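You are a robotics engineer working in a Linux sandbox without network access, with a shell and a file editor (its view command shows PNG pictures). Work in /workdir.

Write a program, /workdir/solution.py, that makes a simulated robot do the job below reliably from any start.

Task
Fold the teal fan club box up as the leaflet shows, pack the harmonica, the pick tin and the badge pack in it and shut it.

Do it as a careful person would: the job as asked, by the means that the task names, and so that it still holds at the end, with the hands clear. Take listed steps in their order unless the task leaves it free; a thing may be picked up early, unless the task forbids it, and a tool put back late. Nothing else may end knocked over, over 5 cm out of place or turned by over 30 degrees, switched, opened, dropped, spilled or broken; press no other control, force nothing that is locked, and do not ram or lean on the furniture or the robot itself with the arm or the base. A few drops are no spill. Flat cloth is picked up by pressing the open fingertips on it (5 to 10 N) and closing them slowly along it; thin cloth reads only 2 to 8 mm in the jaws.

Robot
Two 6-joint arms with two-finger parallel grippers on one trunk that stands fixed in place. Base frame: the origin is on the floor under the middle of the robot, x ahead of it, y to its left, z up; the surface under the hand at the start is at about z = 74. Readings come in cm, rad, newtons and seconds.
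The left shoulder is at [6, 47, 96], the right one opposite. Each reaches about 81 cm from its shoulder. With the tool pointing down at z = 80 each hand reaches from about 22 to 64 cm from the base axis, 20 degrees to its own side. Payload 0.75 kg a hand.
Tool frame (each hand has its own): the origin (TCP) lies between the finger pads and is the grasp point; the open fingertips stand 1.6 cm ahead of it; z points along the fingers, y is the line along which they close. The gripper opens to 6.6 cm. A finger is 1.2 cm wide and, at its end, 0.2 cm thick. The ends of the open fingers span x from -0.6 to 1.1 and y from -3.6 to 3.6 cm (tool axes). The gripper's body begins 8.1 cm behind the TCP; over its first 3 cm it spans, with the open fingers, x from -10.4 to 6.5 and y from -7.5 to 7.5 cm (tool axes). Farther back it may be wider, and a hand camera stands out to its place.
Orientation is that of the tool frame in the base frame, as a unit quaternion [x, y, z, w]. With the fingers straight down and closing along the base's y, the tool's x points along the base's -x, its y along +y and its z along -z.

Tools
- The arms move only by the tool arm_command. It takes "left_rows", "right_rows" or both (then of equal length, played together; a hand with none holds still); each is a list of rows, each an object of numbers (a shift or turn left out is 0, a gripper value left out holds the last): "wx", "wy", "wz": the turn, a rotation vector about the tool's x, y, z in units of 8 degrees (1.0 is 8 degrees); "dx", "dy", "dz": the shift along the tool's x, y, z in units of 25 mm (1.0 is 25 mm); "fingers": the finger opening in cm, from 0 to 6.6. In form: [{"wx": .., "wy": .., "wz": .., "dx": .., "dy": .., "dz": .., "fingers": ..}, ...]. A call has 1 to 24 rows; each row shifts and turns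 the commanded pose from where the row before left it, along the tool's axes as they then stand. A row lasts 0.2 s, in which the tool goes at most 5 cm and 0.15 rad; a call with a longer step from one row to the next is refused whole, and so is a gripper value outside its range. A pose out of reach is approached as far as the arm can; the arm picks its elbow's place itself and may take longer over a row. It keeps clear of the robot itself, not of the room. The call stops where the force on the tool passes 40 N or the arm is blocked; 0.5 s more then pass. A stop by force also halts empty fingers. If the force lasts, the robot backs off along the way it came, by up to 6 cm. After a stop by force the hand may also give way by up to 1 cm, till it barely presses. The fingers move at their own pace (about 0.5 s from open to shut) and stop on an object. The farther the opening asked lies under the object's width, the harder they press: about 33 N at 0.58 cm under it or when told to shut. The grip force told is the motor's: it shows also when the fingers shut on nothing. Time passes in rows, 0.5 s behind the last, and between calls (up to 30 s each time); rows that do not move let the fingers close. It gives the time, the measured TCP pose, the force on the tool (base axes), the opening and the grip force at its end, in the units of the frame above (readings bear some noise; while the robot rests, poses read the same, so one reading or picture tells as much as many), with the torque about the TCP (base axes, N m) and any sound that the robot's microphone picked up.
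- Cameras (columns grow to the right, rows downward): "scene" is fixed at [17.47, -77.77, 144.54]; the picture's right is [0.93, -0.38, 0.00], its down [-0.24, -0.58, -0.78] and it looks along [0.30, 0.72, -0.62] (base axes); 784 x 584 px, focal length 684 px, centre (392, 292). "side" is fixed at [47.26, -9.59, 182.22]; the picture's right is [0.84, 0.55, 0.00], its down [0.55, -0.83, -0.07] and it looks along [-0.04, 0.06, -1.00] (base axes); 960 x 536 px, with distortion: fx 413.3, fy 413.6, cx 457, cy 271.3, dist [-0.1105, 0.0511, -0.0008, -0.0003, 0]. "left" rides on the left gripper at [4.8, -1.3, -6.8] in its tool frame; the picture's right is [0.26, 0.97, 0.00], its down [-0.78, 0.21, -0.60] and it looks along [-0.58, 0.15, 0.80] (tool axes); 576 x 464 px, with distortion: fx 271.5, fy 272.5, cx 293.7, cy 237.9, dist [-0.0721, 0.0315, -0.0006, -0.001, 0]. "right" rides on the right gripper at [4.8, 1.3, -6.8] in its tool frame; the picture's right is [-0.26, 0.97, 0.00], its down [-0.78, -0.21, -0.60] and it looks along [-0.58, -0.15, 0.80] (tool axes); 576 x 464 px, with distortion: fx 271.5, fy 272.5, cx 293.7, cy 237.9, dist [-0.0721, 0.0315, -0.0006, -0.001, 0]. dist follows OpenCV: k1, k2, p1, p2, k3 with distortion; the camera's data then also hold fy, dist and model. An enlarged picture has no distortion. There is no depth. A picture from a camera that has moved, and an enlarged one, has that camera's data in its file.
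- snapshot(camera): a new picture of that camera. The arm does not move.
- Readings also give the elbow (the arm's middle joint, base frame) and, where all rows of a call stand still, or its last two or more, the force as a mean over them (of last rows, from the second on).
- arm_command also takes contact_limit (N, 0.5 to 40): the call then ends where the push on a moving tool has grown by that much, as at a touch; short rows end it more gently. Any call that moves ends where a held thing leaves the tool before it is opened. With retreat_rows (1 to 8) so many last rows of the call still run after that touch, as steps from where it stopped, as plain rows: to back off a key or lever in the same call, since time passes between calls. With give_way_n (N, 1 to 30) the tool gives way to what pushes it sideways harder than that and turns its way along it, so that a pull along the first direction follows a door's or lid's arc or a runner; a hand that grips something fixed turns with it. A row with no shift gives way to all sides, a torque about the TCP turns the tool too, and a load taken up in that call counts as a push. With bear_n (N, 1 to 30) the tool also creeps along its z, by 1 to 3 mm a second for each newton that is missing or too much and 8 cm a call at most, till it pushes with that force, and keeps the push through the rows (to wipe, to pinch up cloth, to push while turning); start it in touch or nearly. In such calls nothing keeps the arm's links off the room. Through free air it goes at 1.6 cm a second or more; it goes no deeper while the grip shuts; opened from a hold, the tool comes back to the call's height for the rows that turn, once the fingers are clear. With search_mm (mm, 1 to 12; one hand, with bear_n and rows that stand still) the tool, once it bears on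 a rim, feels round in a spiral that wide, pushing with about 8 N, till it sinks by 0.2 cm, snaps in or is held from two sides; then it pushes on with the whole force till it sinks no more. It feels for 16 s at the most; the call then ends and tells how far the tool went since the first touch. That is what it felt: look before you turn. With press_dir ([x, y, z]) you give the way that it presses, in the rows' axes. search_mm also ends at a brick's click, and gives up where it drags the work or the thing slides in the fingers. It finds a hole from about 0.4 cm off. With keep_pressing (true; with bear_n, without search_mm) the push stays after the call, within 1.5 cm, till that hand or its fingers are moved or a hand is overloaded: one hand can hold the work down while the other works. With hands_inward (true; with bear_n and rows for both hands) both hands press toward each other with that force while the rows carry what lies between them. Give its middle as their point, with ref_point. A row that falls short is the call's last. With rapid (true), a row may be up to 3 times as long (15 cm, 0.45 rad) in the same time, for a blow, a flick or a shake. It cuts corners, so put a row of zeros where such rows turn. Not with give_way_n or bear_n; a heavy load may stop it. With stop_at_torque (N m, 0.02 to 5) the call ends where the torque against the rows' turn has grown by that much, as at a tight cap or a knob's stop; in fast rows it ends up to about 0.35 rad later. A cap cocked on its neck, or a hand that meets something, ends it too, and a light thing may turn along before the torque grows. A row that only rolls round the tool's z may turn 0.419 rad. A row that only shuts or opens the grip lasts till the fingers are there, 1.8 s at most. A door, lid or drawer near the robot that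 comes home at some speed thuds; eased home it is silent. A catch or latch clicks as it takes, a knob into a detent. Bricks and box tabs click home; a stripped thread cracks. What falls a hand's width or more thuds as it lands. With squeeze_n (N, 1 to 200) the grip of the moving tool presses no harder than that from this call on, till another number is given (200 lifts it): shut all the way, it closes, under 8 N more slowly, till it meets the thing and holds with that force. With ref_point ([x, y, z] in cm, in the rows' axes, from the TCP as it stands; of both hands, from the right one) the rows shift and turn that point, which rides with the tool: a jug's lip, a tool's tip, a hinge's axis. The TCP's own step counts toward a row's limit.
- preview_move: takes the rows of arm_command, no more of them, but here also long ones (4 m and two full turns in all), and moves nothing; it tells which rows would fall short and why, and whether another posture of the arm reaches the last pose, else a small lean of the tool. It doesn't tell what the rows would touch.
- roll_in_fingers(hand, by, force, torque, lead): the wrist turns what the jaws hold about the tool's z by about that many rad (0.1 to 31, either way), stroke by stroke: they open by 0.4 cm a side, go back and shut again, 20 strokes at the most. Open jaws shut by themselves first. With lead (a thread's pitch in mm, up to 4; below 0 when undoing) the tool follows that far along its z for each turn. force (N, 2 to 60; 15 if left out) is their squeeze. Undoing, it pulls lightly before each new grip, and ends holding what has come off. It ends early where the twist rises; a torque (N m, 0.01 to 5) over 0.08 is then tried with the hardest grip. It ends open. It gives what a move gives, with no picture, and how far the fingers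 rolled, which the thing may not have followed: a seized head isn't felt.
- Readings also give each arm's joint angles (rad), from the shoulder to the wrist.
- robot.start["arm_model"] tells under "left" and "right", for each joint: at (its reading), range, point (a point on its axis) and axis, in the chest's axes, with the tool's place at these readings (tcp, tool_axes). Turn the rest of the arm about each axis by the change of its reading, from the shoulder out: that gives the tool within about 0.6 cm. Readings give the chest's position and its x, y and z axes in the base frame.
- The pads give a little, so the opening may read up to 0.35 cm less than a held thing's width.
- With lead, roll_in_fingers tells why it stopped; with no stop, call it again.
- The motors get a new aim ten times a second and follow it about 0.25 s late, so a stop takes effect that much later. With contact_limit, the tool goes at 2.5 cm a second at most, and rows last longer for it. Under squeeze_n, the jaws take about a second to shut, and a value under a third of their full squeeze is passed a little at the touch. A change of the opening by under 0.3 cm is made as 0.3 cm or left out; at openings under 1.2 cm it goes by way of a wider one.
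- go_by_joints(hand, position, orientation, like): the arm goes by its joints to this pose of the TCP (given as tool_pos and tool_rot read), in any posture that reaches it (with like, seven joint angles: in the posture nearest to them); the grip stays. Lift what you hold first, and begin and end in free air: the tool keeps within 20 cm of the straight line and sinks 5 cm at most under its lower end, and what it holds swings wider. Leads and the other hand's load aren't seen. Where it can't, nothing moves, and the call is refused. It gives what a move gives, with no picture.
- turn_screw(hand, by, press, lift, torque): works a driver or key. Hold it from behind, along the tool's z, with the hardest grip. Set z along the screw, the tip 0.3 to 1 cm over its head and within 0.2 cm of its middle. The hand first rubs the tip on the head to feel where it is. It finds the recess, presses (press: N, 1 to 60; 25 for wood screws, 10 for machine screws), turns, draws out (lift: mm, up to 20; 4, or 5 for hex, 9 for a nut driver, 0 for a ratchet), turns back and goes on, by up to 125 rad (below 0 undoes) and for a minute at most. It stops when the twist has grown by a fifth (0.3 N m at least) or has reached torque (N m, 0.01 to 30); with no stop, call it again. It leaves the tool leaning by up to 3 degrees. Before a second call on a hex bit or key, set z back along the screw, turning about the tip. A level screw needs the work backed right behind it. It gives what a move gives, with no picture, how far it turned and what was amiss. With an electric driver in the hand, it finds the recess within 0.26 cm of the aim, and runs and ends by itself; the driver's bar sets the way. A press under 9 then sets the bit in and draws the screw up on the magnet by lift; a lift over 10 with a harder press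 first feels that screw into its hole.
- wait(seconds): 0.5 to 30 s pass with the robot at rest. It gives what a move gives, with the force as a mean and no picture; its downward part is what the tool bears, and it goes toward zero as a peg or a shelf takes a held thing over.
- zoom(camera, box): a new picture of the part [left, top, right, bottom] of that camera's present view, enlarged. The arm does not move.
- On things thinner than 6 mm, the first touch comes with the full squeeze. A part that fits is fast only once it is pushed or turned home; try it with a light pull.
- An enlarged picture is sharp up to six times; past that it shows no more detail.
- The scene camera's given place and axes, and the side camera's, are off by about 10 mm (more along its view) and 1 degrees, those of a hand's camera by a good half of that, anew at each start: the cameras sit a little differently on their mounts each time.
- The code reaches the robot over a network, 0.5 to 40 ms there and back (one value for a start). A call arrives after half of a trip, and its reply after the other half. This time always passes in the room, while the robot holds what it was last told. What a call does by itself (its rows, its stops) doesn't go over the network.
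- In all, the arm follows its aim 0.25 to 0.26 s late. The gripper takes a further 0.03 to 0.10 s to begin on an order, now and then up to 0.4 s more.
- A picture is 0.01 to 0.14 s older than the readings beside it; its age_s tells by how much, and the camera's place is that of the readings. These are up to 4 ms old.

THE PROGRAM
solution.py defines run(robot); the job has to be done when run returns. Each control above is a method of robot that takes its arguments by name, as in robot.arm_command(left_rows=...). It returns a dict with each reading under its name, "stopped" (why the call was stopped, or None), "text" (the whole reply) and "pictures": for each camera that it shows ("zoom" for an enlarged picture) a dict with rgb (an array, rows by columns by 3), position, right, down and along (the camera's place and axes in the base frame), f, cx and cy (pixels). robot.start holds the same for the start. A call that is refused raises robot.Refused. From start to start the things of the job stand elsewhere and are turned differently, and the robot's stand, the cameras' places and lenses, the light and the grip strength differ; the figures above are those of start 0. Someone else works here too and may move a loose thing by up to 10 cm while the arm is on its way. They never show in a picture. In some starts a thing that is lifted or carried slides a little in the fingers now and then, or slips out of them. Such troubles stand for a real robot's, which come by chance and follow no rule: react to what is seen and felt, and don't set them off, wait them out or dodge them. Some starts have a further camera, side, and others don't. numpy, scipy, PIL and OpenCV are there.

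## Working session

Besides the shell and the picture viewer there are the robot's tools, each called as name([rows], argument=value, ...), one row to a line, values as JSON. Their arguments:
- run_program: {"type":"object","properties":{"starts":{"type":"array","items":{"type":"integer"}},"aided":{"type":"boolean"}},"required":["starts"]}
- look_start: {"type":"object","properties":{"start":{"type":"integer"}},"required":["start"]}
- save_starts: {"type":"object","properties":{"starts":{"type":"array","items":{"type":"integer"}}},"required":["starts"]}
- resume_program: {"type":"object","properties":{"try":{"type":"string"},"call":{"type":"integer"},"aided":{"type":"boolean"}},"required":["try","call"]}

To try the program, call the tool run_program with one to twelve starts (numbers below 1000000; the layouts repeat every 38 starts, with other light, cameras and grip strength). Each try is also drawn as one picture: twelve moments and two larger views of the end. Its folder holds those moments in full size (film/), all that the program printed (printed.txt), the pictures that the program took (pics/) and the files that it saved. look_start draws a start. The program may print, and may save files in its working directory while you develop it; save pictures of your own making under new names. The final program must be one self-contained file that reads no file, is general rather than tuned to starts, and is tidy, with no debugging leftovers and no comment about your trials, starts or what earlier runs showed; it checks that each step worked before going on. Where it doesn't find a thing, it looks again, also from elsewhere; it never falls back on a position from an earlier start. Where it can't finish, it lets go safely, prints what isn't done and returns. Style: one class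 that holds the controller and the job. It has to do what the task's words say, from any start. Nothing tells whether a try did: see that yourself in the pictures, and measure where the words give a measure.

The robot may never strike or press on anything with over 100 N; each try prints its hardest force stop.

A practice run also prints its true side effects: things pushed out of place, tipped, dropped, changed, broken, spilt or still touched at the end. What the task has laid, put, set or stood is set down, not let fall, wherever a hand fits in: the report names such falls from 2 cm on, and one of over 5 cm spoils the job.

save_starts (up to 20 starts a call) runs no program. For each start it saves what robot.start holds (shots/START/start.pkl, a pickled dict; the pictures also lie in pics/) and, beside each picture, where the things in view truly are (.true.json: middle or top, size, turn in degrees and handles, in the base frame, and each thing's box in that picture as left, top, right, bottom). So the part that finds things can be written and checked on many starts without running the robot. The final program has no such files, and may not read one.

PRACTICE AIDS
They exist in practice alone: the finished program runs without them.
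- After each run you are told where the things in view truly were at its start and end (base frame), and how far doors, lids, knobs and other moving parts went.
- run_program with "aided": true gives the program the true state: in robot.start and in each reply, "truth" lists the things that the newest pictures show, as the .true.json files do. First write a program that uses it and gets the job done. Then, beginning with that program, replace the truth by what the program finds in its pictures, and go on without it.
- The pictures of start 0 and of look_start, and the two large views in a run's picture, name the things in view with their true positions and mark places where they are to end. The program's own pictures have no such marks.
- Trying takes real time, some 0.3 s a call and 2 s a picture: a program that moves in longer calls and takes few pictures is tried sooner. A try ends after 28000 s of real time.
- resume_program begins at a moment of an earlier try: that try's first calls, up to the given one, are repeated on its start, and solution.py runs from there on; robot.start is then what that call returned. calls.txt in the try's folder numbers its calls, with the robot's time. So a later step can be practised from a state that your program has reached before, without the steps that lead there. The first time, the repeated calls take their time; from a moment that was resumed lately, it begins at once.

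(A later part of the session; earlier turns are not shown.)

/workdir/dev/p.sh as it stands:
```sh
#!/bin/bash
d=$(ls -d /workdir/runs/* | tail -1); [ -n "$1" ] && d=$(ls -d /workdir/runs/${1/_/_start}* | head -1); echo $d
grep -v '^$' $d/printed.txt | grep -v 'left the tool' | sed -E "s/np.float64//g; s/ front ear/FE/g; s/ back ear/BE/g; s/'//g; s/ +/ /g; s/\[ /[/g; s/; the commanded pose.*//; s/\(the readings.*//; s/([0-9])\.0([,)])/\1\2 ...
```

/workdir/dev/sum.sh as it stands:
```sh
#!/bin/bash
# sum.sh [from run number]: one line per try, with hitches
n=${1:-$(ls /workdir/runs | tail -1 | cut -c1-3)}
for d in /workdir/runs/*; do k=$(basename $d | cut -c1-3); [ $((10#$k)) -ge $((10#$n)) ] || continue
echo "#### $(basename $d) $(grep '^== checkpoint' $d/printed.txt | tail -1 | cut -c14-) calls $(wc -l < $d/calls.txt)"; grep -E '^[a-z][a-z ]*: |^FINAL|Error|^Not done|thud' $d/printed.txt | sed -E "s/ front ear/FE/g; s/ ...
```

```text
truly, parts that move: teal fan club box right front ear turns from 90 (shut) to 0 (open) degrees: -0 at the start, -21.1 to 137.7 on the way, 89.6 at the end; teal fan club box right side turns from 90 (shut) to 0 (open) degrees: -0 at the start, -0 to 143.8 on the way, 89.2 at the end; teal fan club box front wall turns from 90 (shut) to 0 (open) degrees: -0 at the start, -0.8 to 94.5 on the way, 89.4 at the end; teal fan club box wall top turns from 90 (shut) to 0 (open) degrees: -0 at the start, -2.5 to 95.1 on the way, 88.9 at the end; teal fan club box inner wall turns from 90 (shut) to 0 (open) degrees: 0 at the start, -0.1 to 125.5 on the way, 90.3 at the end; teal fan club box right back ear turns from 90 (shut) to 0 (open) degrees: 0 at the start, -21.1 to 140.3 on the way, 86.6 at the end; teal fan club box left front ear turns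 from 90 (shut) to 0 (open) degrees: -0 at the start, -27.1 to 140.3 on the way, 89.6 at the end; teal fan club box back wall turns from 90 (shut) to 0 (open) degrees: -0 at the start, -1 to 90.5 on the way, 52.5 at the end

start 43: the program ran to its end; ended at 1525 s after 893 calls; force stops 5, the hardest at 48 N; side effects: none; picture: runs/070_start43/film.png
truly, at the start (base frame, cm): teal fan club box middle [33.6, -16.9, 74.1], turned 161.0 degrees; harmonica middle [46.6, 25.9, 75.8], turned 132.0 degrees; teal fan club box inside top [33.5, -17.1, 74.3], turned 161.0 degrees; pick tin middle [40.7, 20.5, 75.8], turned 132.0 degrees; badge pack middle [33.6, 14.1, 75.9], turned 132.0 degrees; teal fan club box front wall middle [37.2, -6.4, 74.1], turned to -0.0 degrees (shut 90.0, open 0.0); teal fan club box wall top middle [38.2, -3.7, 74.1], turned to -0.0 degrees (shut 90.0, open 0.0); teal fan club box right front ear middle [27.2, -2.8, 74.1], turned to -0.0 degrees (shut 90.0, open 0.0); teal fan club box right side middle [23.5, -13.4, 74.1], turned to -0.0 degrees (shut 90.0, open 0.0); teal fan club box inner wall middle [39.1, -1.1, 74.1], turned to 0.0 degrees (shut 90.0, open 0.0); picking board middle [39.6, 19.5, 74.4], turned 132.0 degrees; teal fan club box left front ear middle [47.3, -9.8, 74.1], turned to -0.0 degrees (shut 90.0, open 0.0); teal fan club box left side middle [43.6, -20.4, 74.1], turned to -0.0 degrees (shut 90.0, open 0.0); teal fan club box back wall middle [29.9, -27.5, 74.1], turned to -0.0 degrees (shut 90.0, open 0.0); teal fan club box right back ear middle [19.9, -24.0, 74.1], turned to 0.0 degrees (shut 90.0, open 0.0); teal fan club box left back ear middle [40.0, -30.9, 74.1], turned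 to 0.0 degrees (shut 90.0, open 0.0)
truly, at the end (base frame, cm): teal fan club box middle [35.3, -9.2, 74.1], turned 180.0 degrees; harmonica middle [34.9, -14.4, 75.2], turned -179.0 degrees; teal fan club box inside top [35.3, -9.3, 74.3], turned 180.0 degrees; pick tin middle [31.9, -7.2, 75.2], turned 92.0 degrees; badge pack middle [38.5, -7.3, 75.3], turned -90.0 degrees; teal fan club box right back ear middle [29.9, -17.5, 76.7], turned to 89.6 degrees (shut 90.0, open 0.0); teal fan club box back wall middle [35.3, -17.8, 76.7], turned to 90.0 degrees (shut 90.0, open 0.0); teal fan club box left back ear middle [40.7, -17.5, 76.7], turned to 89.6 degrees (shut 90.0, open 0.0); picking board middle [39.8, 19.3, 74.4], turned 132.0 degrees; teal fan club box lid middle [35.3, -9.7, 79.2], turned to 89.5 degrees (shut 90.0, open 0.0); teal fan club box right lid wing middle [27.5, -9.3, 77.3], turned to 87.8 degrees (shut 90.0, open 0.0); teal fan club box right side middle [27.1, -9.1, 76.7], turned to 89.1 degrees (shut 90.0, open 0.0); teal fan club box left lid wing middle [42.9, -9.3, 77.3], turned to 92.9 degrees (shut 90.0, open 0.0); teal fan club box left side middle [43.5, -9.2, 76.7], turned to 89.1 degrees (shut 90.0, open 0.0); teal fan club box wall top middle [35.4, -0.8, 79.2], turned to 86.8 degrees (shut 90.0, open 0.0); teal fan club box lid flap middle [35.3, -1.5, 77.2], turned to 90.6 degrees (shut 90.0, open 0.0)
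truly, parts that move: teal fan club box front wall turns from 90 (shut) to 0 (open) degrees: -0 at the start, -0.9 to 93.7 on the way, 89.4 at the end; teal fan club box wall top turns from 90 (shut) to 0 (open) degrees: -0 at the start, -0.9 to 95.1 on the way, 86.8 at the end; teal fan club box right front ear turns from 90 (shut) to 0 (open) degrees: -0 at the start, -12.1 to 134.8 on the way, 89.6 at the end; teal fan club box right side turns from 90 (shut) to 0 (open) degrees: -0 at the start, -0 to 140.4 on the way, 89.1 at the end; teal fan club box inner wall turns from 90 (shut) to 0 (open) degrees: 0 at the start, -0.1 to 122.6 on the way, 92.3 at the end; teal fan club box left front ear turns from 90 (shut) to 0 (open) degrees: -0 at the start, -22 to 139.4 on the way, 89.6 at the end; teal fan club box left side turns from 90 (shut) to 0 (open) degrees: -0 at the start, -0 to 144.1 on the way, 89.1 at the end; teal fan club box back wall turns from 90 (shut) to 0 (open) degrees: -0 at the start, -1.2 to 90.5 on the way, 90 at the end

start 45: the program ran to its end; ended at 1621 s after 943 calls; force stops 1, the hardest at 40 N; side effects: none; picture: runs/070_start45/film.png
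truly, at the start (base frame, cm): teal fan club box middle [42.6, -13.0, 74.2], turned 134.0 degrees; harmonica middle [36.6, 14.3, 75.8], turned -95.0 degrees; teal fan club box inside top [42.4, -13.1, 74.3], turned 134.0 degrees; pick tin middle [44.5, 13.5, 75.8], turned -95.0 degrees; badge pack middle [54.0, 12.7, 75.9], turned -95.0 degrees; picking board middle [46.0, 13.4, 74.4], turned -95.0 degrees; teal fan club box right front ear middle [43.3, 2.5, 74.2], turned to -0.0 degrees (shut 90.0, open 0.0); teal fan club box right back ear middle [27.2, -12.9, 74.2], turned to -0.0 degrees (shut 90.0, open 0.0); teal fan club box right side middle [35.2, -5.3, 74.2], turned to -0.0 degrees (shut 90.0, open 0.0); teal fan club box back wall middle [34.5, -20.7, 74.2], turned to -0.0 degrees (shut 90.0, open 0.0); teal fan club box right lid wing middle [19.9, -21.3, 74.1], turned to 0.0 degrees (shut 90.0, open 0.0); teal fan club box lid middle [26.8, -28.0, 74.1], turned to 0.0 degrees (shut 90.0, open 0.0); teal fan club box front wall middle [50.6, -5.2, 74.2], turned to -0.0 degrees (shut 90.0, open 0.0); teal fan club box left back ear middle [41.9, -28.3, 74.2], turned to -0.0 degrees (shut 90.0, open 0.0); teal fan club box left side middle [49.9, -20.7, 74.2], turned to -0.0 degrees (shut 90.0, open 0.0); teal fan club box wall top middle [52.7, -3.3, 74.2], turned to -0.0 degrees (shut 90.0, open 0.0)
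truly, at the end (base frame, cm): teal fan club box middle [34.7, -10.1, 74.1], turned 179.0 degrees; harmonica middle [33.6, -15.5, 75.2], turned 1.0 degrees; teal fan club box inside top [34.7, -10.3, 74.3], turned 179.0 degrees; pick tin middle [31.3, -8.4, 75.2], turned -89.0 degrees; badge pack middle [37.9, -8.5, 75.3], turned -91.0 degrees; teal fan club box right back ear middle [29.2, -18.4, 76.7], turned to 89.4 degrees (shut 90.0, open 0.0); teal fan club box back wall middle [34.6, -18.9, 76.7], turned to 87.5 degrees (shut 90.0, open 0.0); teal fan club box left back ear middle [39.9, -18.5, 76.7], turned to 89.4 degrees (shut 90.0, open 0.0); teal fan club box lid middle [34.7, -10.8, 79.0], turned to 93.6 degrees (shut 90.0, open 0.0); teal fan club box right lid wing middle [27.0, -10.4, 77.0], turned to 90.0 degrees (shut 90.0, open 0.0); teal fan club box right side middle [26.5, -10.0, 76.7], turned to 89.6 degrees (shut 90.0, open 0.0); teal fan club box left lid wing middle [42.3, -10.6, 77.0], turned to 91.9 degrees (shut 90.0, open 0.0); teal fan club box left side middle [42.8, -10.2, 76.7], turned to 89.6 degrees (shut 90.0, open 0.0); picking board middle [46.0, 13.4, 74.4], turned -95.0 degrees; teal fan club box wall top middle [34.8, -1.7, 79.1], turned to 92.2 degrees (shut 90.0, open 0.0); teal fan club box lid flap middle [34.8, -2.6, 76.8], turned to 86.1 degrees (shut 90.0, open 0.0)
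truly, parts that move: teal fan club box right front ear turns from 90 (shut) to 0 (open) degrees: -0 at the start, -18.3 to 142.6 on the way, 89.6 at the end; teal fan club box right back ear turns from 90 (shut) to 0 (open) degrees: -0 at the start, -18.2 to 140.2 on the way, 89.4 at the end; teal fan club box right side turns from 90 (shut) to 0 (open) degrees: -0 at the start, -0 to 142.7 on the way, 89.6 at the end; teal fan club box back wall turns from 90 (shut) to 0 (open) degrees: -0 at the start, -1.2 to 90.5 on the way, 87.5 at the end; teal fan club box right lid wing turns from 90 (shut) to 0 (open) degrees: 0 at the start, 0 to 152 on the way, 90 at the end; teal fan club box lid turns from 90 (shut) to 0 (open) degrees: 0 at the start, -0.3 to 93.6 on the way, 93.6 at the end; teal fan club box front wall turns from 90 (shut) to 0 (open) degrees: -0 at the start, -3 to 95.9 on the way, 89.4 at the end; teal fan club box left back ear turns from 90 (shut) to 0 (open) degrees: -0 at the start, -14.4 to 143.2 on the way, 89.4 at the end

start 46: the program ran to its end; ended at 1567 s after 920 calls; force stops 6, the hardest at 49 N; side effects: none; picture: runs/070_start46/film.png
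truly, at the start (base frame, cm): teal fan club box middle [39.6, -1.5, 74.1], turned -148.0 degrees; harmonica middle [41.7, 33.3, 75.8], turned -108.0 degrees; teal fan club box inside top [39.7, -1.7, 74.3], turned -148.0 degrees; pick tin middle [49.3, 30.9, 75.8], turned -108.0 degrees; badge pack middle [58.4, 28.0, 75.9], turned -108.0 degrees; teal fan club box right side middle [30.5, -7.2, 74.1], turned to -0.0 degrees (shut 90.0, open 0.0); teal fan club box right front ear middle [24.6, 2.3, 74.1], turned to -0.0 degrees (shut 90.0, open 0.0); picking board middle [50.8, 30.5, 74.4], turned -108.0 degrees; teal fan club box front wall middle [33.6, 7.9, 74.1], turned to -0.0 degrees (shut 90.0, open 0.0); teal fan club box wall top middle [32.1, 10.3, 74.1], turned to -0.0 degrees (shut 90.0, open 0.0); teal fan club box right back ear middle [36.5, -16.6, 74.1], turned to 0.0 degrees (shut 90.0, open 0.0); teal fan club box inner wall middle [30.6, 12.7, 74.1], turned to 0.0 degrees (shut 90.0, open 0.0); teal fan club box back wall middle [45.5, -11.0, 74.1], turned to -0.0 degrees (shut 90.0, open 0.0); teal fan club box left front ear middle [42.6, 13.7, 74.1], turned to -0.0 degrees (shut 90.0, open 0.0); teal fan club box left side middle [48.6, 4.1, 74.1], turned to -0.0 degrees (shut 90.0, open 0.0); teal fan club box left back ear middle [54.5, -5.3, 74.1], turned to 0.0 degrees (shut 90.0, open 0.0)
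truly, at the end (base frame, cm): teal fan club box middle [35.2, -10.9, 74.1], turned 177.0 degrees; harmonica middle [33.2, -16.2, 75.2], turned 177.0 degrees; teal fan club box inside top [35.2, -11.1, 74.3], turned 177.0 degrees; pick tin middle [32.2, -9.0, 75.2], turned -90.0 degrees; badge pack middle [38.6, -9.8, 75.3], turned -93.0 degrees; teal fan club box lid middle [35.0, -13.8, 84.1], turned to 60.5 degrees (shut 90.0, open 0.0); teal fan club box right lid wing middle [27.3, -12.0, 82.7], turned to 86.9 degrees (shut 90.0, open 0.0); teal fan club box right back ear middle [29.4, -19.0, 76.7], turned to 89.0 degrees (shut 90.0, open 0.0); teal fan club box back wall middle [34.7, -19.9, 76.6], turned to 82.0 degrees (shut 90.0, open 0.0); teal fan club box left back ear middle [40.2, -19.6, 76.7], turned to 89.0 degrees (shut 90.0, open 0.0); teal fan club box left lid wing middle [42.7, -12.7, 82.7], turned to 92.8 degrees (shut 90.0, open 0.0); teal fan club box lid flap middle [35.5, -5.3, 89.3], turned to 30.7 degrees (shut 90.0, open 0.0); teal fan club box right side middle [27.0, -10.5, 76.7], turned to 89.1 degrees (shut 90.0, open 0.0); picking board middle [50.8, 30.4, 74.4], turned -108.0 degrees; teal fan club box left side middle [43.4, -11.3, 76.7], turned to 89.1 degrees (shut 90.0, open 0.0); teal fan club box wall top middle [35.6, -2.6, 79.2], turned to 82.9 degrees (shut 90.0, open 0.0)
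truly, parts that move: teal fan club box right side turns from 90 (shut) to 0 (open) degrees: -0 at the start, -0 to 139.9 on the way, 89.1 at the end; teal fan club box right front ear turns from 90 (shut) to 0 (open) degrees: -0 at the start, -11.2 to 138.5 on the way, 89.6 at the end; teal fan club box front wall turns from 90 (shut) to 0 (open) degrees: -0 at the start, -0.6 to 98 on the way, 89.5 at the end; teal fan club box wall top turns from 90 (shut) to 0 (open) degrees: -0 at the start, -2.3 to 95 on the way, 82.9 at the end; teal fan club box right back ear turns from 90 (shut) to 0 (open) degrees: 0 at the start, -11.1 to 134.6 on the way, 89 at the end; teal fan club box inner wall turns from 90 (shut) to 0 (open) degrees: 0 at the start, -0.1 to 125 on the way, 96.2 at the end; teal fan club box back wall turns from 90 (shut) to 0 (open) degrees: -0 at the start, -0.9 to 90.5 on the way, 82 at the end; teal fan club box left front ear turns from 90 (shut) to 0 (open) degrees: -0 at the start, -25.6 to 137.7 on the way, 89.6 at the end

start 49: the program ran to its end; ended at 1467 s after 838 calls; force stops 6, the hardest at 51 N; side effects: none; picture: runs/070_start49/film.png
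truly, at the start (base frame, cm): teal fan club box middle [32.3, -11.8, 74.2], turned -152.0 degrees; harmonica middle [50.6, 18.6, 75.8], turned 72.0 degrees; teal fan club box inside top [32.4, -11.9, 74.3], turned -152.0 degrees; pick tin middle [43.0, 21.0, 75.8], turned 72.0 degrees; badge pack middle [33.9, 23.9, 75.9], turned 72.0 degrees; picking board middle [41.5, 21.5, 74.4], turned 72.0 degrees; teal fan club box left side middle [41.8, -6.8, 74.2], turned to -0.0 degrees (shut 90.0, open 0.0); teal fan club box front wall middle [27.1, -1.9, 74.2], turned to -0.0 degrees (shut 90.0, open 0.0); teal fan club box left front ear middle [36.5, 3.1, 74.2], turned to -0.0 degrees (shut 90.0, open 0.0); teal fan club box wall top middle [25.8, 0.6, 74.2], turned to -0.0 degrees (shut 90.0, open 0.0); teal fan club box back wall middle [37.5, -21.7, 74.2], turned to -0.1 degrees (shut 90.0, open 0.0); teal fan club box right side middle [22.9, -16.8, 74.2], turned to -0.0 degrees (shut 90.0, open 0.0); teal fan club box inner wall middle [24.5, 3.1, 74.2], turned to 0.0 degrees (shut 90.0, open 0.0); teal fan club box left back ear middle [46.9, -16.7, 74.2], turned to -0.0 degrees (shut 90.0, open 0.0); teal fan club box right front ear middle [17.7, -6.8, 74.2], turned to -0.0 degrees (shut 90.0, open 0.0); teal fan club box right back ear middle [28.1, -26.6, 74.2], turned to -0.0 degrees (shut 90.0, open 0.0)
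truly, at the end (base frame, cm): teal fan club box middle [35.5, -8.9, 74.1], turned 179.0 degrees; harmonica middle [35.1, -14.1, 75.2], turned 179.0 degrees; teal fan club box inside top [35.5, -9.1, 74.3], turned 179.0 degrees; pick tin middle [32.3, -7.0, 75.2], turned 91.0 degrees; badge pack middle [38.8, -7.2, 75.3], turned -91.0 degrees; teal fan club box right back ear middle [30.0, -17.2, 76.7], turned to 89.5 degrees (shut 90.0, open 0.0); teal fan club box back wall middle [35.4, -17.6, 76.7], turned to 89.1 degrees (shut 90.0, open 0.0); teal fan club box left back ear middle [40.8, -17.3, 76.7], turned to 89.5 degrees (shut 90.0, open 0.0); picking board middle [41.7, 21.4, 74.4], turned 72.0 degrees; teal fan club box lid middle [35.5, -9.5, 79.2], turned to 90.9 degrees (shut 90.0, open 0.0); teal fan club box right lid wing middle [27.8, -9.1, 77.2], turned to 91.3 degrees (shut 90.0, open 0.0); teal fan club box right side middle [27.3, -8.8, 76.7], turned to 89.2 degrees (shut 90.0, open 0.0); teal fan club box left lid wing middle [43.1, -9.2, 77.2], turned to 91.5 degrees (shut 90.0, open 0.0); teal fan club box left side middle [43.7, -9.0, 76.7], turned to 89.2 degrees (shut 90.0, open 0.0); teal fan club box wall top middle [35.6, -0.6, 79.2], turned to 88.3 degrees (shut 90.0, open 0.0); teal fan club box lid flap middle [35.6, -1.3, 77.1], turned to 89.1 degrees (shut 90.0, open 0.0)
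truly, parts that move: teal fan club box left side turns from 90 (shut) to 0 (open) degrees: -0 at the start, -0 to 145.3 on the way, 89.2 at the end; teal fan club box front wall turns from 90 (shut) to 0 (open) degrees: -0 at the start, -3.8 to 96.4 on the way, 89.4 at the end; teal fan club box left front ear turns from 90 (shut) to 0 (open) degrees: -0 at the start, -25.1 to 139.6 on the way, 89.6 at the end; teal fan club box wall top turns from 90 (shut) to 0 (open) degrees: -0 at the start, -4 to 95.1 on the way, 88.3 at the end; teal fan club box back wall turns from 90 (shut) to 0 (open) degrees: -0.1 at the start, -0.8 to 90.5 on the way, 89.1 at the end; teal fan club box right side turns from 90 (shut) to 0 (open) degrees: -0 at the start, -0 to 143.6 on the way, 89.2 at the end; teal fan club box inner wall turns from 90 (shut) to 0 (open) degrees: 0 at the start, -0.1 to 121.1 on the way, 90.9 at the end; teal fan club box left back ear turns from 90 (shut) to 0 (open) degrees: -0 at the start, -25 to 138.5 on the way, 89.5 at the end

start 50: the program ran to its end; ended at 1475 s after 860 calls; force stops 3, the hardest at 46 N; side effects: none; picture: runs/070_start50/film.png
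truly, at the start (base frame, cm): teal fan club box middle [48.5, -21.3, 74.2], turned 158.0 degrees; harmonica middle [40.3, 20.1, 75.8], turned -94.0 degrees; teal fan club box inside top [48.4, -21.5, 74.3], turned 158.0 degrees; pick tin middle [48.3, 19.5, 75.8], turned -94.0 degrees; badge pack middle [57.7, 18.8, 75.9], turned -94.0 degrees; teal fan club box right side middle [38.6, -17.2, 74.2], turned to -0.0 degrees (shut 90.0, open 0.0); teal fan club box right front ear middle [42.9, -6.9, 74.2], turned to -0.0 degrees (shut 90.0, open 0.0); teal fan club box right back ear middle [34.4, -27.5, 74.2], turned to -0.0 degrees (shut 90.0, open 0.0); teal fan club box front wall middle [52.7, -11.0, 74.2], turned to -0.0 degrees (shut 90.0, open 0.0); teal fan club box wall top middle [53.8, -8.4, 74.2], turned to -0.0 degrees (shut 90.0, open 0.0); teal fan club box back wall middle [44.2, -31.6, 74.2], turned to -0.1 degrees (shut 90.0, open 0.0); teal fan club box inner wall middle [54.9, -5.8, 74.2], turned to 0.0 degrees (shut 90.0, open 0.0); teal fan club box right lid wing middle [31.1, -38.1, 74.1], turned to 0.0 degrees (shut 90.0, open 0.0); teal fan club box left side middle [58.3, -25.4, 74.2], turned to -0.0 degrees (shut 90.0, open 0.0); teal fan club box lid middle [40.1, -41.5, 74.1], turned to 0.1 degrees (shut 90.0, open 0.0); teal fan club box left front ear middle [62.6, -15.0, 74.2], turned to -0.0 degrees (shut 90.0, open 0.0)
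truly, at the end (base frame, cm): teal fan club box middle [36.0, -9.9, 74.1], turned 178.0 degrees; harmonica middle [35.0, -15.1, 75.2], turned -1.0 degrees; teal fan club box inside top [36.0, -10.1, 74.3], turned 178.0 degrees; pick tin middle [32.9, -7.9, 75.2], turned -90.0 degrees; badge pack middle [39.4, -8.2, 75.3], turned -92.0 degrees; teal fan club box right back ear middle [30.3, -18.0, 76.7], turned to 89.4 degrees (shut 90.0, open 0.0); teal fan club box back wall middle [35.7, -18.7, 76.7], turned to 87.4 degrees (shut 90.0, open 0.0); teal fan club box left back ear middle [41.1, -18.4, 76.7], turned to 89.4 degrees (shut 90.0, open 0.0); teal fan club box lid middle [36.0, -10.6, 79.3], turned to 91.6 degrees (shut 90.0, open 0.0); teal fan club box right lid wing middle [28.3, -10.0, 77.3], turned to 91.0 degrees (shut 90.0, open 0.0); teal fan club box right side middle [27.8, -9.6, 76.7], turned to 89.5 degrees (shut 90.0, open 0.0); teal fan club box left lid wing middle [43.6, -10.5, 77.3], turned to 92.1 degrees (shut 90.0, open 0.0); picking board middle [49.8, 19.4, 74.4], turned -94.0 degrees; teal fan club box left side middle [44.2, -10.2, 76.7], turned to 89.5 degrees (shut 90.0, open 0.0); teal fan club box wall top middle [36.3, -1.5, 79.1], turned to 91.5 degrees (shut 90.0, open 0.0); teal fan club box lid flap middle [36.3, -2.4, 77.4], turned to 87.8 degrees (shut 90.0, open 0.0)
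truly, parts that move: teal fan club box right side turns from 90 (shut) to 0 (open) degrees: -0 at the start, -0 to 144.4 on the way, 89.5 at the end; teal fan club box right front ear turns from 90 (shut) to 0 (open) degrees: -0 at the start, -22.8 to 137.4 on the way, 89.6 at the end; teal fan club box right back ear turns from 90 (shut) to 0 (open) degrees: -0 at the start, -22.8 to 139.6 on the way, 89.4 at the end; teal fan club box front wall turns from 90 (shut) to 0 (open) degrees: -0 at the start, -2.4 to 95.3 on the way, 89.4 at the end; teal fan club box wall top turns from 90 (shut) to 0 (open) degrees: -0 at the start, -4.6 to 95.1 on the way, 91.5 at the end; teal fan club box back wall turns from 90 (shut) to 0 (open) degrees: -0.1 at the start, -1.6 to 90.5 on the way, 87.4 at the end; teal fan club box inner wall turns from 90 (shut) to 0 (open) degrees: 0 at the start, 0 to 125.5 on the way, 87.6 at the end; teal fan club box right lid wing turns from 90 (shut) to 0 (open) degrees: 0 at the start, 0 to 153.4 on the way, 91 at the end

start 52: the program ran to its end; ended at 1545 s after 908 calls; force stops 2, the hardest at 46 N; side effects: none; picture: runs/070_start52/film.png
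truly, at the start (base frame, cm): teal fan club box middle [44.7, -20.3, 74.1], turned 168.0 degrees; harmonica middle [32.1, 10.8, 75.8], turned -56.0 degrees; teal fan club box inside top [44.7, -20.5, 74.3], turned 168.0 degrees; pick tin middle [38.7, 15.3, 75.8], turned -56.0 degrees; badge pack middle [46.6, 20.6, 75.9], turned -56.0 degrees; teal fan club box right side middle [34.3, -18.0, 74.1], turned to -0.0 degrees (shut 90.0, open 0.0); teal fan club box right front ear middle [36.7, -7.0, 74.1], turned to -0.0 degrees (shut 90.0, open 0.0); teal fan club box right back ear middle [31.9, -28.9, 74.1], turned to 0.0 degrees (shut 90.0, open 0.0); teal fan club box front wall middle [47.1, -9.4, 74.1], turned to -0.0 degrees (shut 90.0, open 0.0); teal fan club box back wall middle [42.3, -31.2, 74.1], turned to -0.0 degrees (shut 90.0, open 0.0); teal fan club box wall top middle [47.7, -6.6, 74.1], turned to -0.0 degrees (shut 90.0, open 0.0); teal fan club box left side middle [55.1, -22.6, 74.1], turned to -0.0 degrees (shut 90.0, open 0.0); teal fan club box inner wall middle [48.3, -3.9, 74.1], turned to 0.0 degrees (shut 90.0, open 0.0); picking board middle [40.0, 16.1, 74.4], turned -56.0 degrees; teal fan club box left front ear middle [57.5, -11.6, 74.1], turned to -0.0 degrees (shut 90.0, open 0.0); teal fan club box left back ear middle [52.7, -33.4, 74.1], turned to 0.0 degrees (shut 90.0, open 0.0)
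truly, at the end (base frame, cm): teal fan club box middle [35.2, -9.9, 74.1], turned 177.0 degrees; harmonica middle [34.5, -14.9, 75.2], turned 177.0 degrees; teal fan club box inside top [35.2, -10.1, 74.3], turned 177.0 degrees; pick tin middle [32.2, -7.6, 75.2], turned -91.0 degrees; badge pack middle [38.5, -8.2, 75.3], turned -93.0 degrees; teal fan club box right back ear middle [29.4, -18.0, 76.7], turned to 89.6 degrees (shut 90.0, open 0.0); teal fan club box back wall middle [34.7, -18.6, 76.7], turned to 89.4 degrees (shut 90.0, open 0.0); teal fan club box left back ear middle [40.1, -18.5, 76.7], turned to 89.6 degrees (shut 90.0, open 0.0); teal fan club box lid middle [35.1, -10.5, 78.9], turned to 92.1 degrees (shut 90.0, open 0.0); picking board middle [39.9, 16.2, 74.4], turned -56.0 degrees; teal fan club box right lid wing middle [27.4, -9.8, 77.0], turned to 87.9 degrees (shut 90.0, open 0.0); teal fan club box right side middle [27.0, -9.5, 76.7], turned to 89.4 degrees (shut 90.0, open 0.0); teal fan club box left lid wing middle [42.8, -10.6, 77.0], turned to 91.2 degrees (shut 90.0, open 0.0); teal fan club box left side middle [43.3, -10.3, 76.7], turned to 89.4 degrees (shut 90.0, open 0.0); teal fan club box wall top middle [35.6, -1.6, 79.1], turned to 90.8 degrees (shut 90.0, open 0.0); teal fan club box lid flap middle [35.6, -2.3, 76.7], turned to 88.0 degrees (shut 90.0, open 0.0)
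truly, parts that move: teal fan club box right side turns from 90 (shut) to 0 (open) degrees: -0 at the start, -0 to 142.5 on the way, 89.4 at the end; teal fan club box right front ear turns from 90 (shut) to 0 (open) degrees: -0 at the start, -17.7 to 137.5 on the way, 89.6 at the end; teal fan club box right back ear turns from 90 (shut) to 0 (open) degrees: 0 at the start, -17.6 to 142.3 on the way, 89.6 at the end; teal fan club box front wall turns from 90 (shut) to 0 (open) degrees: -0 at the start, -3.6 to 95.7 on the way, 89.4 at the end; teal fan club box back wall turns from 90 (shut) to 0 (open) degrees: -0 at the start, -1.2 to 90.5 on the way, 89.4 at the end; teal fan club box wall top turns from 90 (shut) to 0 (open) degrees: -0 at the start, -4.8 to 95.1 on the way, 90.8 at the end; teal fan club box left side turns from 90 (shut) to 0 (open) degrees: -0 at the start, -0 to 143.8 on the way, 89.4 at the end; teal fan club box inner wall turns from 90 (shut) to 0 (open) degrees: 0 at the start, 0 to 122.9 on the way, 88.4 at the end

start 53: the program ran to its end; ended at 1588 s after 895 calls; force stops 1, the hardest at 43 N; side effects: none; picture: runs/070_start53/film.png
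truly, at the start (base frame, cm): teal fan club box middle [44.1, -10.5, 74.1], turned 149.0 degrees; harmonica middle [41.1, 21.7, 75.8], turned -98.0 degrees; teal fan club box inside top [44.0, -10.6, 74.3], turned 149.0 degrees; pick tin middle [49.0, 20.6, 75.8], turned -98.0 degrees; badge pack middle [58.5, 19.3, 75.9], turned -98.0 degrees; picking board middle [50.5, 20.4, 74.4], turned -98.0 degrees; teal fan club box right back ear middle [29.2, -14.4, 74.1], turned to 0.0 degrees (shut 90.0, open 0.0); teal fan club box right side middle [35.0, -4.9, 74.1], turned to 0.0 degrees (shut 90.0, open 0.0); teal fan club box back wall middle [38.2, -20.0, 74.1], turned to -0.0 degrees (shut 90.0, open 0.0); teal fan club box right lid wing middle [24.3, -24.4, 74.1], turned to 0.0 degrees (shut 90.0, open 0.0); teal fan club box right front ear middle [40.9, 4.7, 74.1], turned to -0.0 degrees (shut 90.0, open 0.0); teal fan club box lid middle [32.7, -29.1, 74.1], turned to 0.0 degrees (shut 90.0, open 0.0); teal fan club box front wall middle [49.9, -1.0, 74.1], turned to -0.0 degrees (shut 90.0, open 0.0); teal fan club box inner wall middle [52.8, 3.8, 74.1], turned to 0.0 degrees (shut 90.0, open 0.0); teal fan club box wall top middle [51.4, 1.5, 74.1], turned to -0.0 degrees (shut 90.0, open 0.0); teal fan club box left back ear middle [47.4, -25.5, 74.1], turned to 0.0 degrees (shut 90.0, open 0.0)
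truly, at the end (base frame, cm): teal fan club box middle [35.2, -9.5, 74.1], turned 179.0 degrees; harmonica middle [34.7, -14.7, 75.2], turned -1.0 degrees; teal fan club box inside top [35.2, -9.7, 74.3], turned 179.0 degrees; pick tin middle [32.1, -7.8, 75.2], turned -88.0 degrees; badge pack middle [38.3, -7.8, 75.3], turned -90.0 degrees; teal fan club box right back ear middle [29.7, -17.8, 76.7], turned to 89.5 degrees (shut 90.0, open 0.0); teal fan club box back wall middle [35.1, -18.2, 76.7], turned to 89.1 degrees (shut 90.0, open 0.0); teal fan club box left back ear middle [40.5, -17.9, 76.7], turned to 89.5 degrees (shut 90.0, open 0.0); teal fan club box lid middle [35.2, -10.1, 79.2], turned to 90.6 degrees (shut 90.0, open 0.0); teal fan club box right lid wing middle [27.4, -9.7, 77.3], turned to 87.8 degrees (shut 90.0, open 0.0); teal fan club box right side middle [27.0, -9.5, 76.7], turned to 89.1 degrees (shut 90.0, open 0.0); teal fan club box left lid wing middle [42.8, -9.8, 77.3], turned to 91.3 degrees (shut 90.0, open 0.0); picking board middle [50.6, 20.4, 74.4], turned -98.0 degrees; teal fan club box left side middle [43.4, -9.6, 76.7], turned to 89.1 degrees (shut 90.0, open 0.0); teal fan club box wall top middle [35.3, -1.2, 79.2], turned to 85.0 degrees (shut 90.0, open 0.0); teal fan club box lid flap middle [35.3, -1.9, 77.2], turned to 89.3 degrees (shut 90.0, open 0.0)
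truly, parts that move: teal fan club box right back ear turns from 90 (shut) to 0 (open) degrees: 0 at the start, -20 to 138.3 on the way, 89.5 at the end; teal fan club box right side turns from 90 (shut) to 0 (open) degrees: 0 at the start, 0 to 143.3 on the way, 89.1 at the end; teal fan club box back wall turns from 90 (shut) to 0 (open) degrees: -0 at the start, -1 to 90.5 on the way, 89.1 at the end; teal fan club box right lid wing turns from 90 (shut) to 0 (open) degrees: 0 at the start, 0 to 146.3 on the way, 87.8 at the end; teal fan club box right front ear turns from 90 (shut) to 0 (open) degrees: -0 at the start, -20 to 135.1 on the way, 89.6 at the end; teal fan club box lid turns from 90 (shut) to 0 (open) degrees: 0 at the start, -0.3 to 90.6 on the way, 90.6 at the end; teal fan club box front wall turns from 90 (shut) to 0 (open) degrees: -0 at the start, -3.7 to 95.9 on the way, 89.4 at the end; teal fan club box inner wall turns from 90 (shut) to 0 (open) degrees: 0 at the start, -0.4 to 122.7 on the way, 94.2 at the end

start 56: the program ran to its end; ended at 1635 s after 955 calls; force stops 3, the hardest at 43 N; side effects: none; picture: runs/070_start56/film.png
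truly, at the start (base frame, cm): teal fan club box middle [35.0, -10.2, 74.1], turned -178.0 degrees; harmonica middle [46.8, 38.4, 75.8], turned 146.0 degrees; teal fan club box inside top [35.0, -10.4, 74.3], turned -178.0 degrees; pick tin middle [42.3, 31.7, 75.8], turned 146.0 degrees; badge pack middle [37.0, 23.9, 75.9], turned 146.0 degrees; picking board middle [41.5, 30.5, 74.4], turned 146.0 degrees; teal fan club box front wall middle [34.7, 0.9, 74.1], turned to -0.0 degrees (shut 90.0, open 0.0); teal fan club box wall top middle [34.6, 3.8, 74.1], turned to -0.0 degrees (shut 90.0, open 0.0); teal fan club box right side middle [24.4, -10.6, 74.1], turned to -0.0 degrees (shut 90.0, open 0.0); teal fan club box left side middle [45.7, -9.9, 74.1], turned to -0.0 degrees (shut 90.0, open 0.0); teal fan club box inner wall middle [34.5, 6.6, 74.1], turned to 0.0 degrees (shut 90.0, open 0.0); teal fan club box right front ear middle [24.0, 0.7, 74.1], turned to -0.0 degrees (shut 90.0, open 0.0); teal fan club box left front ear middle [45.3, 1.4, 74.1], turned to -0.0 degrees (shut 90.0, open 0.0); teal fan club box back wall middle [35.4, -21.4, 74.1], turned to -0.0 degrees (shut 90.0, open 0.0); teal fan club box right back ear middle [24.8, -21.7, 74.1], turned to 0.0 degrees (shut 90.0, open 0.0); teal fan club box left back ear middle [46.0, -21.0, 74.1], turned to 0.0 degrees (shut 90.0, open 0.0)
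truly, at the end (base frame, cm): teal fan club box middle [35.0, -9.6, 74.1], turned 180.0 degrees; harmonica middle [34.7, -14.9, 75.2], turned -180.0 degrees; teal fan club box inside top [35.0, -9.8, 74.3], turned 180.0 degrees; pick tin middle [31.8, -8.0, 75.2], turned 93.0 degrees; badge pack middle [38.3, -7.8, 75.3], turned -90.0 degrees; teal fan club box right back ear middle [29.6, -17.9, 76.7], turned to 89.4 degrees (shut 90.0, open 0.0); teal fan club box back wall middle [35.0, -18.4, 76.7], turned to 87.5 degrees (shut 90.0, open 0.0); picking board middle [41.5, 30.5, 74.4], turned 146.0 degrees; teal fan club box left back ear middle [40.4, -17.9, 76.7], turned to 89.4 degrees (shut 90.0, open 0.0); teal fan club box lid middle [35.0, -10.3, 79.1], turned to 92.5 degrees (shut 90.0, open 0.0); teal fan club box right lid wing middle [27.4, -10.0, 77.2], turned to 93.7 degrees (shut 90.0, open 0.0); teal fan club box right side middle [26.8, -9.6, 76.7], turned to 89.5 degrees (shut 90.0, open 0.0); teal fan club box left lid wing middle [42.6, -10.0, 77.2], turned to 92.9 degrees (shut 90.0, open 0.0); teal fan club box left side middle [43.2, -9.6, 76.7], turned to 89.5 degrees (shut 90.0, open 0.0); teal fan club box wall top middle [35.0, -1.2, 79.1], turned to 91.5 degrees (shut 90.0, open 0.0); teal fan club box lid flap middle [35.0, -2.1, 77.1], turned to 87.1 degrees (shut 90.0, open 0.0)
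truly, parts that move: teal fan club box front wall turns from 90 (shut) to 0 (open) degrees: -0 at the start, -1 to 97.3 on the way, 89.4 at the end; teal fan club box wall top turns from 90 (shut) to 0 (open) degrees: -0 at the start, -2.8 to 95.3 on the way, 91.5 at the end; teal fan club box right side turns from 90 (shut) to 0 (open) degrees: -0 at the start, -0 to 140.8 on the way, 89.5 at the end; teal fan club box left side turns from 90 (shut) to 0 (open) degrees: -0 at the start, -0 to 140.4 on the way, 89.5 at the end; teal fan club box inner wall turns from 90 (shut) to 0 (open) degrees: 0 at the start, -0.2 to 122.2 on the way, 87.7 at the end; teal fan club box right front ear turns from 90 (shut) to 0 (open) degrees: -0 at the start, -12.8 to 143 on the way, 89.6 at the end; teal fan club box left front ear turns from 90 (shut) to 0 (open) degrees: -0 at the start, -12.1 to 141.1 on the way, 89.6 at the end; teal fan club box back wall turns from 90 (shut) to 0 (open) degrees: -0 at the start, -1.6 to 90.5 on the way, 87.5 at the end

start 57: the program ran to its end; ended at 1560 s after 916 calls; force stops 5, the hardest at 46 N; side effects: none; picture: runs/070_start57/film.png
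truly, at the start (base frame, cm): teal fan club box middle [45.5, -11.3, 74.1], turned 162.0 degrees; harmonica middle [38.2, 37.1, 75.8], turned -146.0 degrees; teal fan club box inside top [45.4, -11.5, 74.3], turned 162.0 degrees; pick tin middle [42.6, 30.5, 75.8], turned -146.0 degrees; badge pack middle [47.9, 22.6, 75.9], turned -146.0 degrees; picking board middle [43.5, 29.2, 74.4], turned -146.0 degrees; teal fan club box right side middle [35.4, -8.0, 74.1], turned to -0.0 degrees (shut 90.0, open 0.0); teal fan club box right back ear middle [31.9, -18.5, 74.1], turned to 0.0 degrees (shut 90.0, open 0.0); teal fan club box right front ear middle [38.9, 2.7, 74.1], turned to -0.0 degrees (shut 90.0, open 0.0); teal fan club box back wall middle [41.9, -21.9, 74.1], turned to -0.0 degrees (shut 90.0, open 0.0); teal fan club box front wall middle [49.0, -0.7, 74.1], turned to -0.0 degrees (shut 90.0, open 0.0); teal fan club box wall top middle [49.9, 2.0, 74.1], turned to -0.0 degrees (shut 90.0, open 0.0); teal fan club box right lid wing middle [29.3, -29.3, 74.1], turned to 0.0 degrees (shut 90.0, open 0.0); teal fan club box inner wall middle [50.8, 4.6, 74.1], turned to 0.0 degrees (shut 90.0, open 0.0); teal fan club box lid middle [38.6, -32.0, 74.1], turned to 0.0 degrees (shut 90.0, open 0.0); teal fan club box left side middle [55.6, -14.7, 74.1], turned to -0.0 degrees (shut 90.0, open 0.0)
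truly, at the end (base frame, cm): teal fan club box middle [35.9, -9.7, 74.1], turned 179.0 degrees; harmonica middle [35.4, -14.5, 75.2], turned -1.0 degrees; teal fan club box inside top [35.9, -9.9, 74.3], turned 179.0 degrees; pick tin middle [32.6, -8.3, 75.2], turned 94.0 degrees; badge pack middle [39.1, -7.8, 75.3], turned 89.0 degrees; teal fan club box right back ear middle [30.3, -17.9, 76.7], turned to 89.4 degrees (shut 90.0, open 0.0); teal fan club box back wall middle [35.7, -18.5, 76.7], turned to 87.4 degrees (shut 90.0, open 0.0); teal fan club box left back ear middle [41.1, -18.2, 76.7], turned to 89.4 degrees (shut 90.0, open 0.0); picking board middle [43.5, 29.2, 74.4], turned -146.0 degrees; teal fan club box lid middle [35.9, -10.4, 79.3], turned to 91.3 degrees (shut 90.0, open 0.0); teal fan club box right lid wing middle [28.2, -9.9, 77.4], turned to 90.3 degrees (shut 90.0, open 0.0); teal fan club box right side middle [27.7, -9.5, 76.7], turned to 89.5 degrees (shut 90.0, open 0.0); teal fan club box left lid wing middle [43.5, -10.2, 77.4], turned to 93.6 degrees (shut 90.0, open 0.0); teal fan club box left side middle [44.1, -9.9, 76.7], turned to 89.5 degrees (shut 90.0, open 0.0); teal fan club box wall top middle [36.1, -1.4, 79.1], turned to 91.8 degrees (shut 90.0, open 0.0); teal fan club box lid flap middle [36.0, -2.2, 77.5], turned to 88.2 degrees (shut 90.0, open 0.0)
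truly, parts that move: teal fan club box right side turns from 90 (shut) to 0 (open) degrees: -0 at the start, -0 to 141.6 on the way, 89.5 at the end; teal fan club box right back ear turns from 90 (shut) to 0 (open) degrees: 0 at the start, -14.6 to 139.6 on the way, 89.4 at the end; teal fan club box right front ear turns from 90 (shut) to 0 (open) degrees: -0 at the start, -14.6 to 136.5 on the way, 89.6 at the end; teal fan club box back wall turns from 90 (shut) to 0 (open) degrees: -0 at the start, -1 to 90.5 on the way, 87.4 at the end; teal fan club box front wall turns from 90 (shut) to 0 (open) degrees: -0 at the start, -1.9 to 96.4 on the way, 89.4 at the end; teal fan club box wall top turns from 90 (shut) to 0 (open) degrees: -0 at the start, -4 to 95.2 on the way, 91.8 at the end; teal fan club box right lid wing turns from 90 (shut) to 0 (open) degrees: 0 at the start, 0 to 152.3 on the way, 90.3 at the end; teal fan club box inner wall turns from 90 (shut) to 0 (open) degrees: 0 at the start, -0.1 to 123.5 on the way, 87.4 at the end
```

```bash
cd /workdir && dev/sum.sh 070 | grep -v "^FINAL" | cut -c1-160
```

```text
#### 070_start40  s16 call 1315 t 2223.8 calls 1321
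fold the far wing: the far wing panel could not be raised
#### 070_start41  s16 call 940 t 1570.7 calls 946
pack the harmonica: the fingers did not get down beside the harmonica
#### 070_start42  s16 call 855 t 1513.0 calls 861
#### 070_start43  s16 call 887 t 1516.5 calls 893
#### 070_start45  s16 call 937 t 1612.4 calls 943
#### 070_start46  s16 call 914 t 1557.8 calls 920
#### 070_start49  s16 call 832 t 1458.2 calls 838
#### 070_start50  s16 call 854 t 1466.3 calls 860
#### 070_start52  s16 call 902 t 1536.0 calls 908
#### 070_start53  s16 call 889 t 1579.0 calls 895
#### 070_start56  s16 call 949 t 1626.1 calls 955
fold the flap: the box is not as expected
#### 070_start57  s16 call 910 t 1551.0 calls 916
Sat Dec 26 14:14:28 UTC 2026
```

```bash
cd /workdir && W=220 dev/p.sh 070_42 | sed -n '/## 15/,$p'; echo ------; W=220 dev/p.sh 070_46 | sed -n '/## 15/,$p'
```

```text
## 15 shut the lid
 lid seen 824 None aim [0.01 -20.47 23.15] is [-0.07 -20.48 22.97] F [-4 -1 -1.] w 6.55 0.2
 est [35.1 -9.8 1.1]
 ridge 831 None aim [0 8.3 5.3] is [-0.26 8.5 5.18] F [-3 6 16.] w 0.0 0.1
 lid 40 838 None aim [-0 -3.19 12.16] is [0.14 -3.08 12.27] F [-0 -1 4.] w 6.55 0.0
 lid 70 840 None aim [-0 -0.27 8.26] is [0.09 -0.39 8.09] F [-4 -6 1.] w 6.55 0.2
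 tucked 841 None aim [0 6.8 7.2] is [0.27 6.91 7.43] F [-4 7 3.] w 0.0 0.0
 lid 80 842 None aim [-0 0.17 6.75] is [0.17 0.18 7.7 ] F [-10 -13 22.] w 6.55 0.1
 press 0 844 None aim [-0 0.34 5.28] is [0.17 0.83 5.81] F [-0 -2 8.] w 6.55 0.0
 press 4 845 None aim [-0 0.34 5.28] is [0.18 0.83 5.67] F [2 -1 10.] w 6.55 0.0
 shut 850 None aim [0.15 0.82 13.58] is [0.1 0.82 13.54] F [0 0 -4.] w 6.55 0.0
 est [35.3 -10.1 0.5]
== checkpoint s16 call 855 t 1513.0
 end 861 None aim [-5.83 -21.84 24.46] is [-5.79 -21.94 24.47] F [1 1 0.] w 6.55 0.1
FINAL
------
## 15 shut the lid
 lid seen 882 None aim [0.03 -20.83 22.44] is [0.11 -20.89 22.49] F [-3 -2 -1.] w 6.59 0.0
 est [35.2 -10 -1 ]
 ridge 891 None aim [-0 8.3 5.3] is [0.04 8.26 5.31] F [-2 4 14.] w 0.0 0.1
 lid 40 898 None aim [-0 -3.19 12.16] is [0.18 -3.09 12.39] F [-0 -2 2.] w 6.59 0.1
 lid 70 900 None aim [-0 -0.27 8.26] is [0.1 -0.23 8.11] F [-4 -4 2.] w 6.59 0.1
 tucked 901 None aim [0 6.8 7.2] is [0.17 6.95 7.2 ] F [-4 7 3.] w 0.0 0.1
 lid 80 902 None aim [-0 0.17 6.75] is [0.16 0.34 7.92] F [-8 -13 21.] w 6.59 0.7
 press 0 904 None aim [-0 0.34 5.28] is [0.02 0.75 5.76] F [-1 -4 9.] w 6.59 0.0
 press 4 905 None aim [-0 0.34 5.28] is [0.04 0.8 5.65] F [-0 -2 13.] w 6.59 0.0
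 shut 910 None aim [0.04 0.83 13.58] is [-0.05 0.9 13.46] F [1 1 -4.] w 6.59 0.1
 est [35.1 -11.6 -1.7]
== checkpoint s16 call 914 t 1557.8
 end 920 None aim [-4.65 -20.58 24.18] is [-4.74 -20.61 24.14] F [-2 -1 -2.] w 6.59 0.1
FINAL
```

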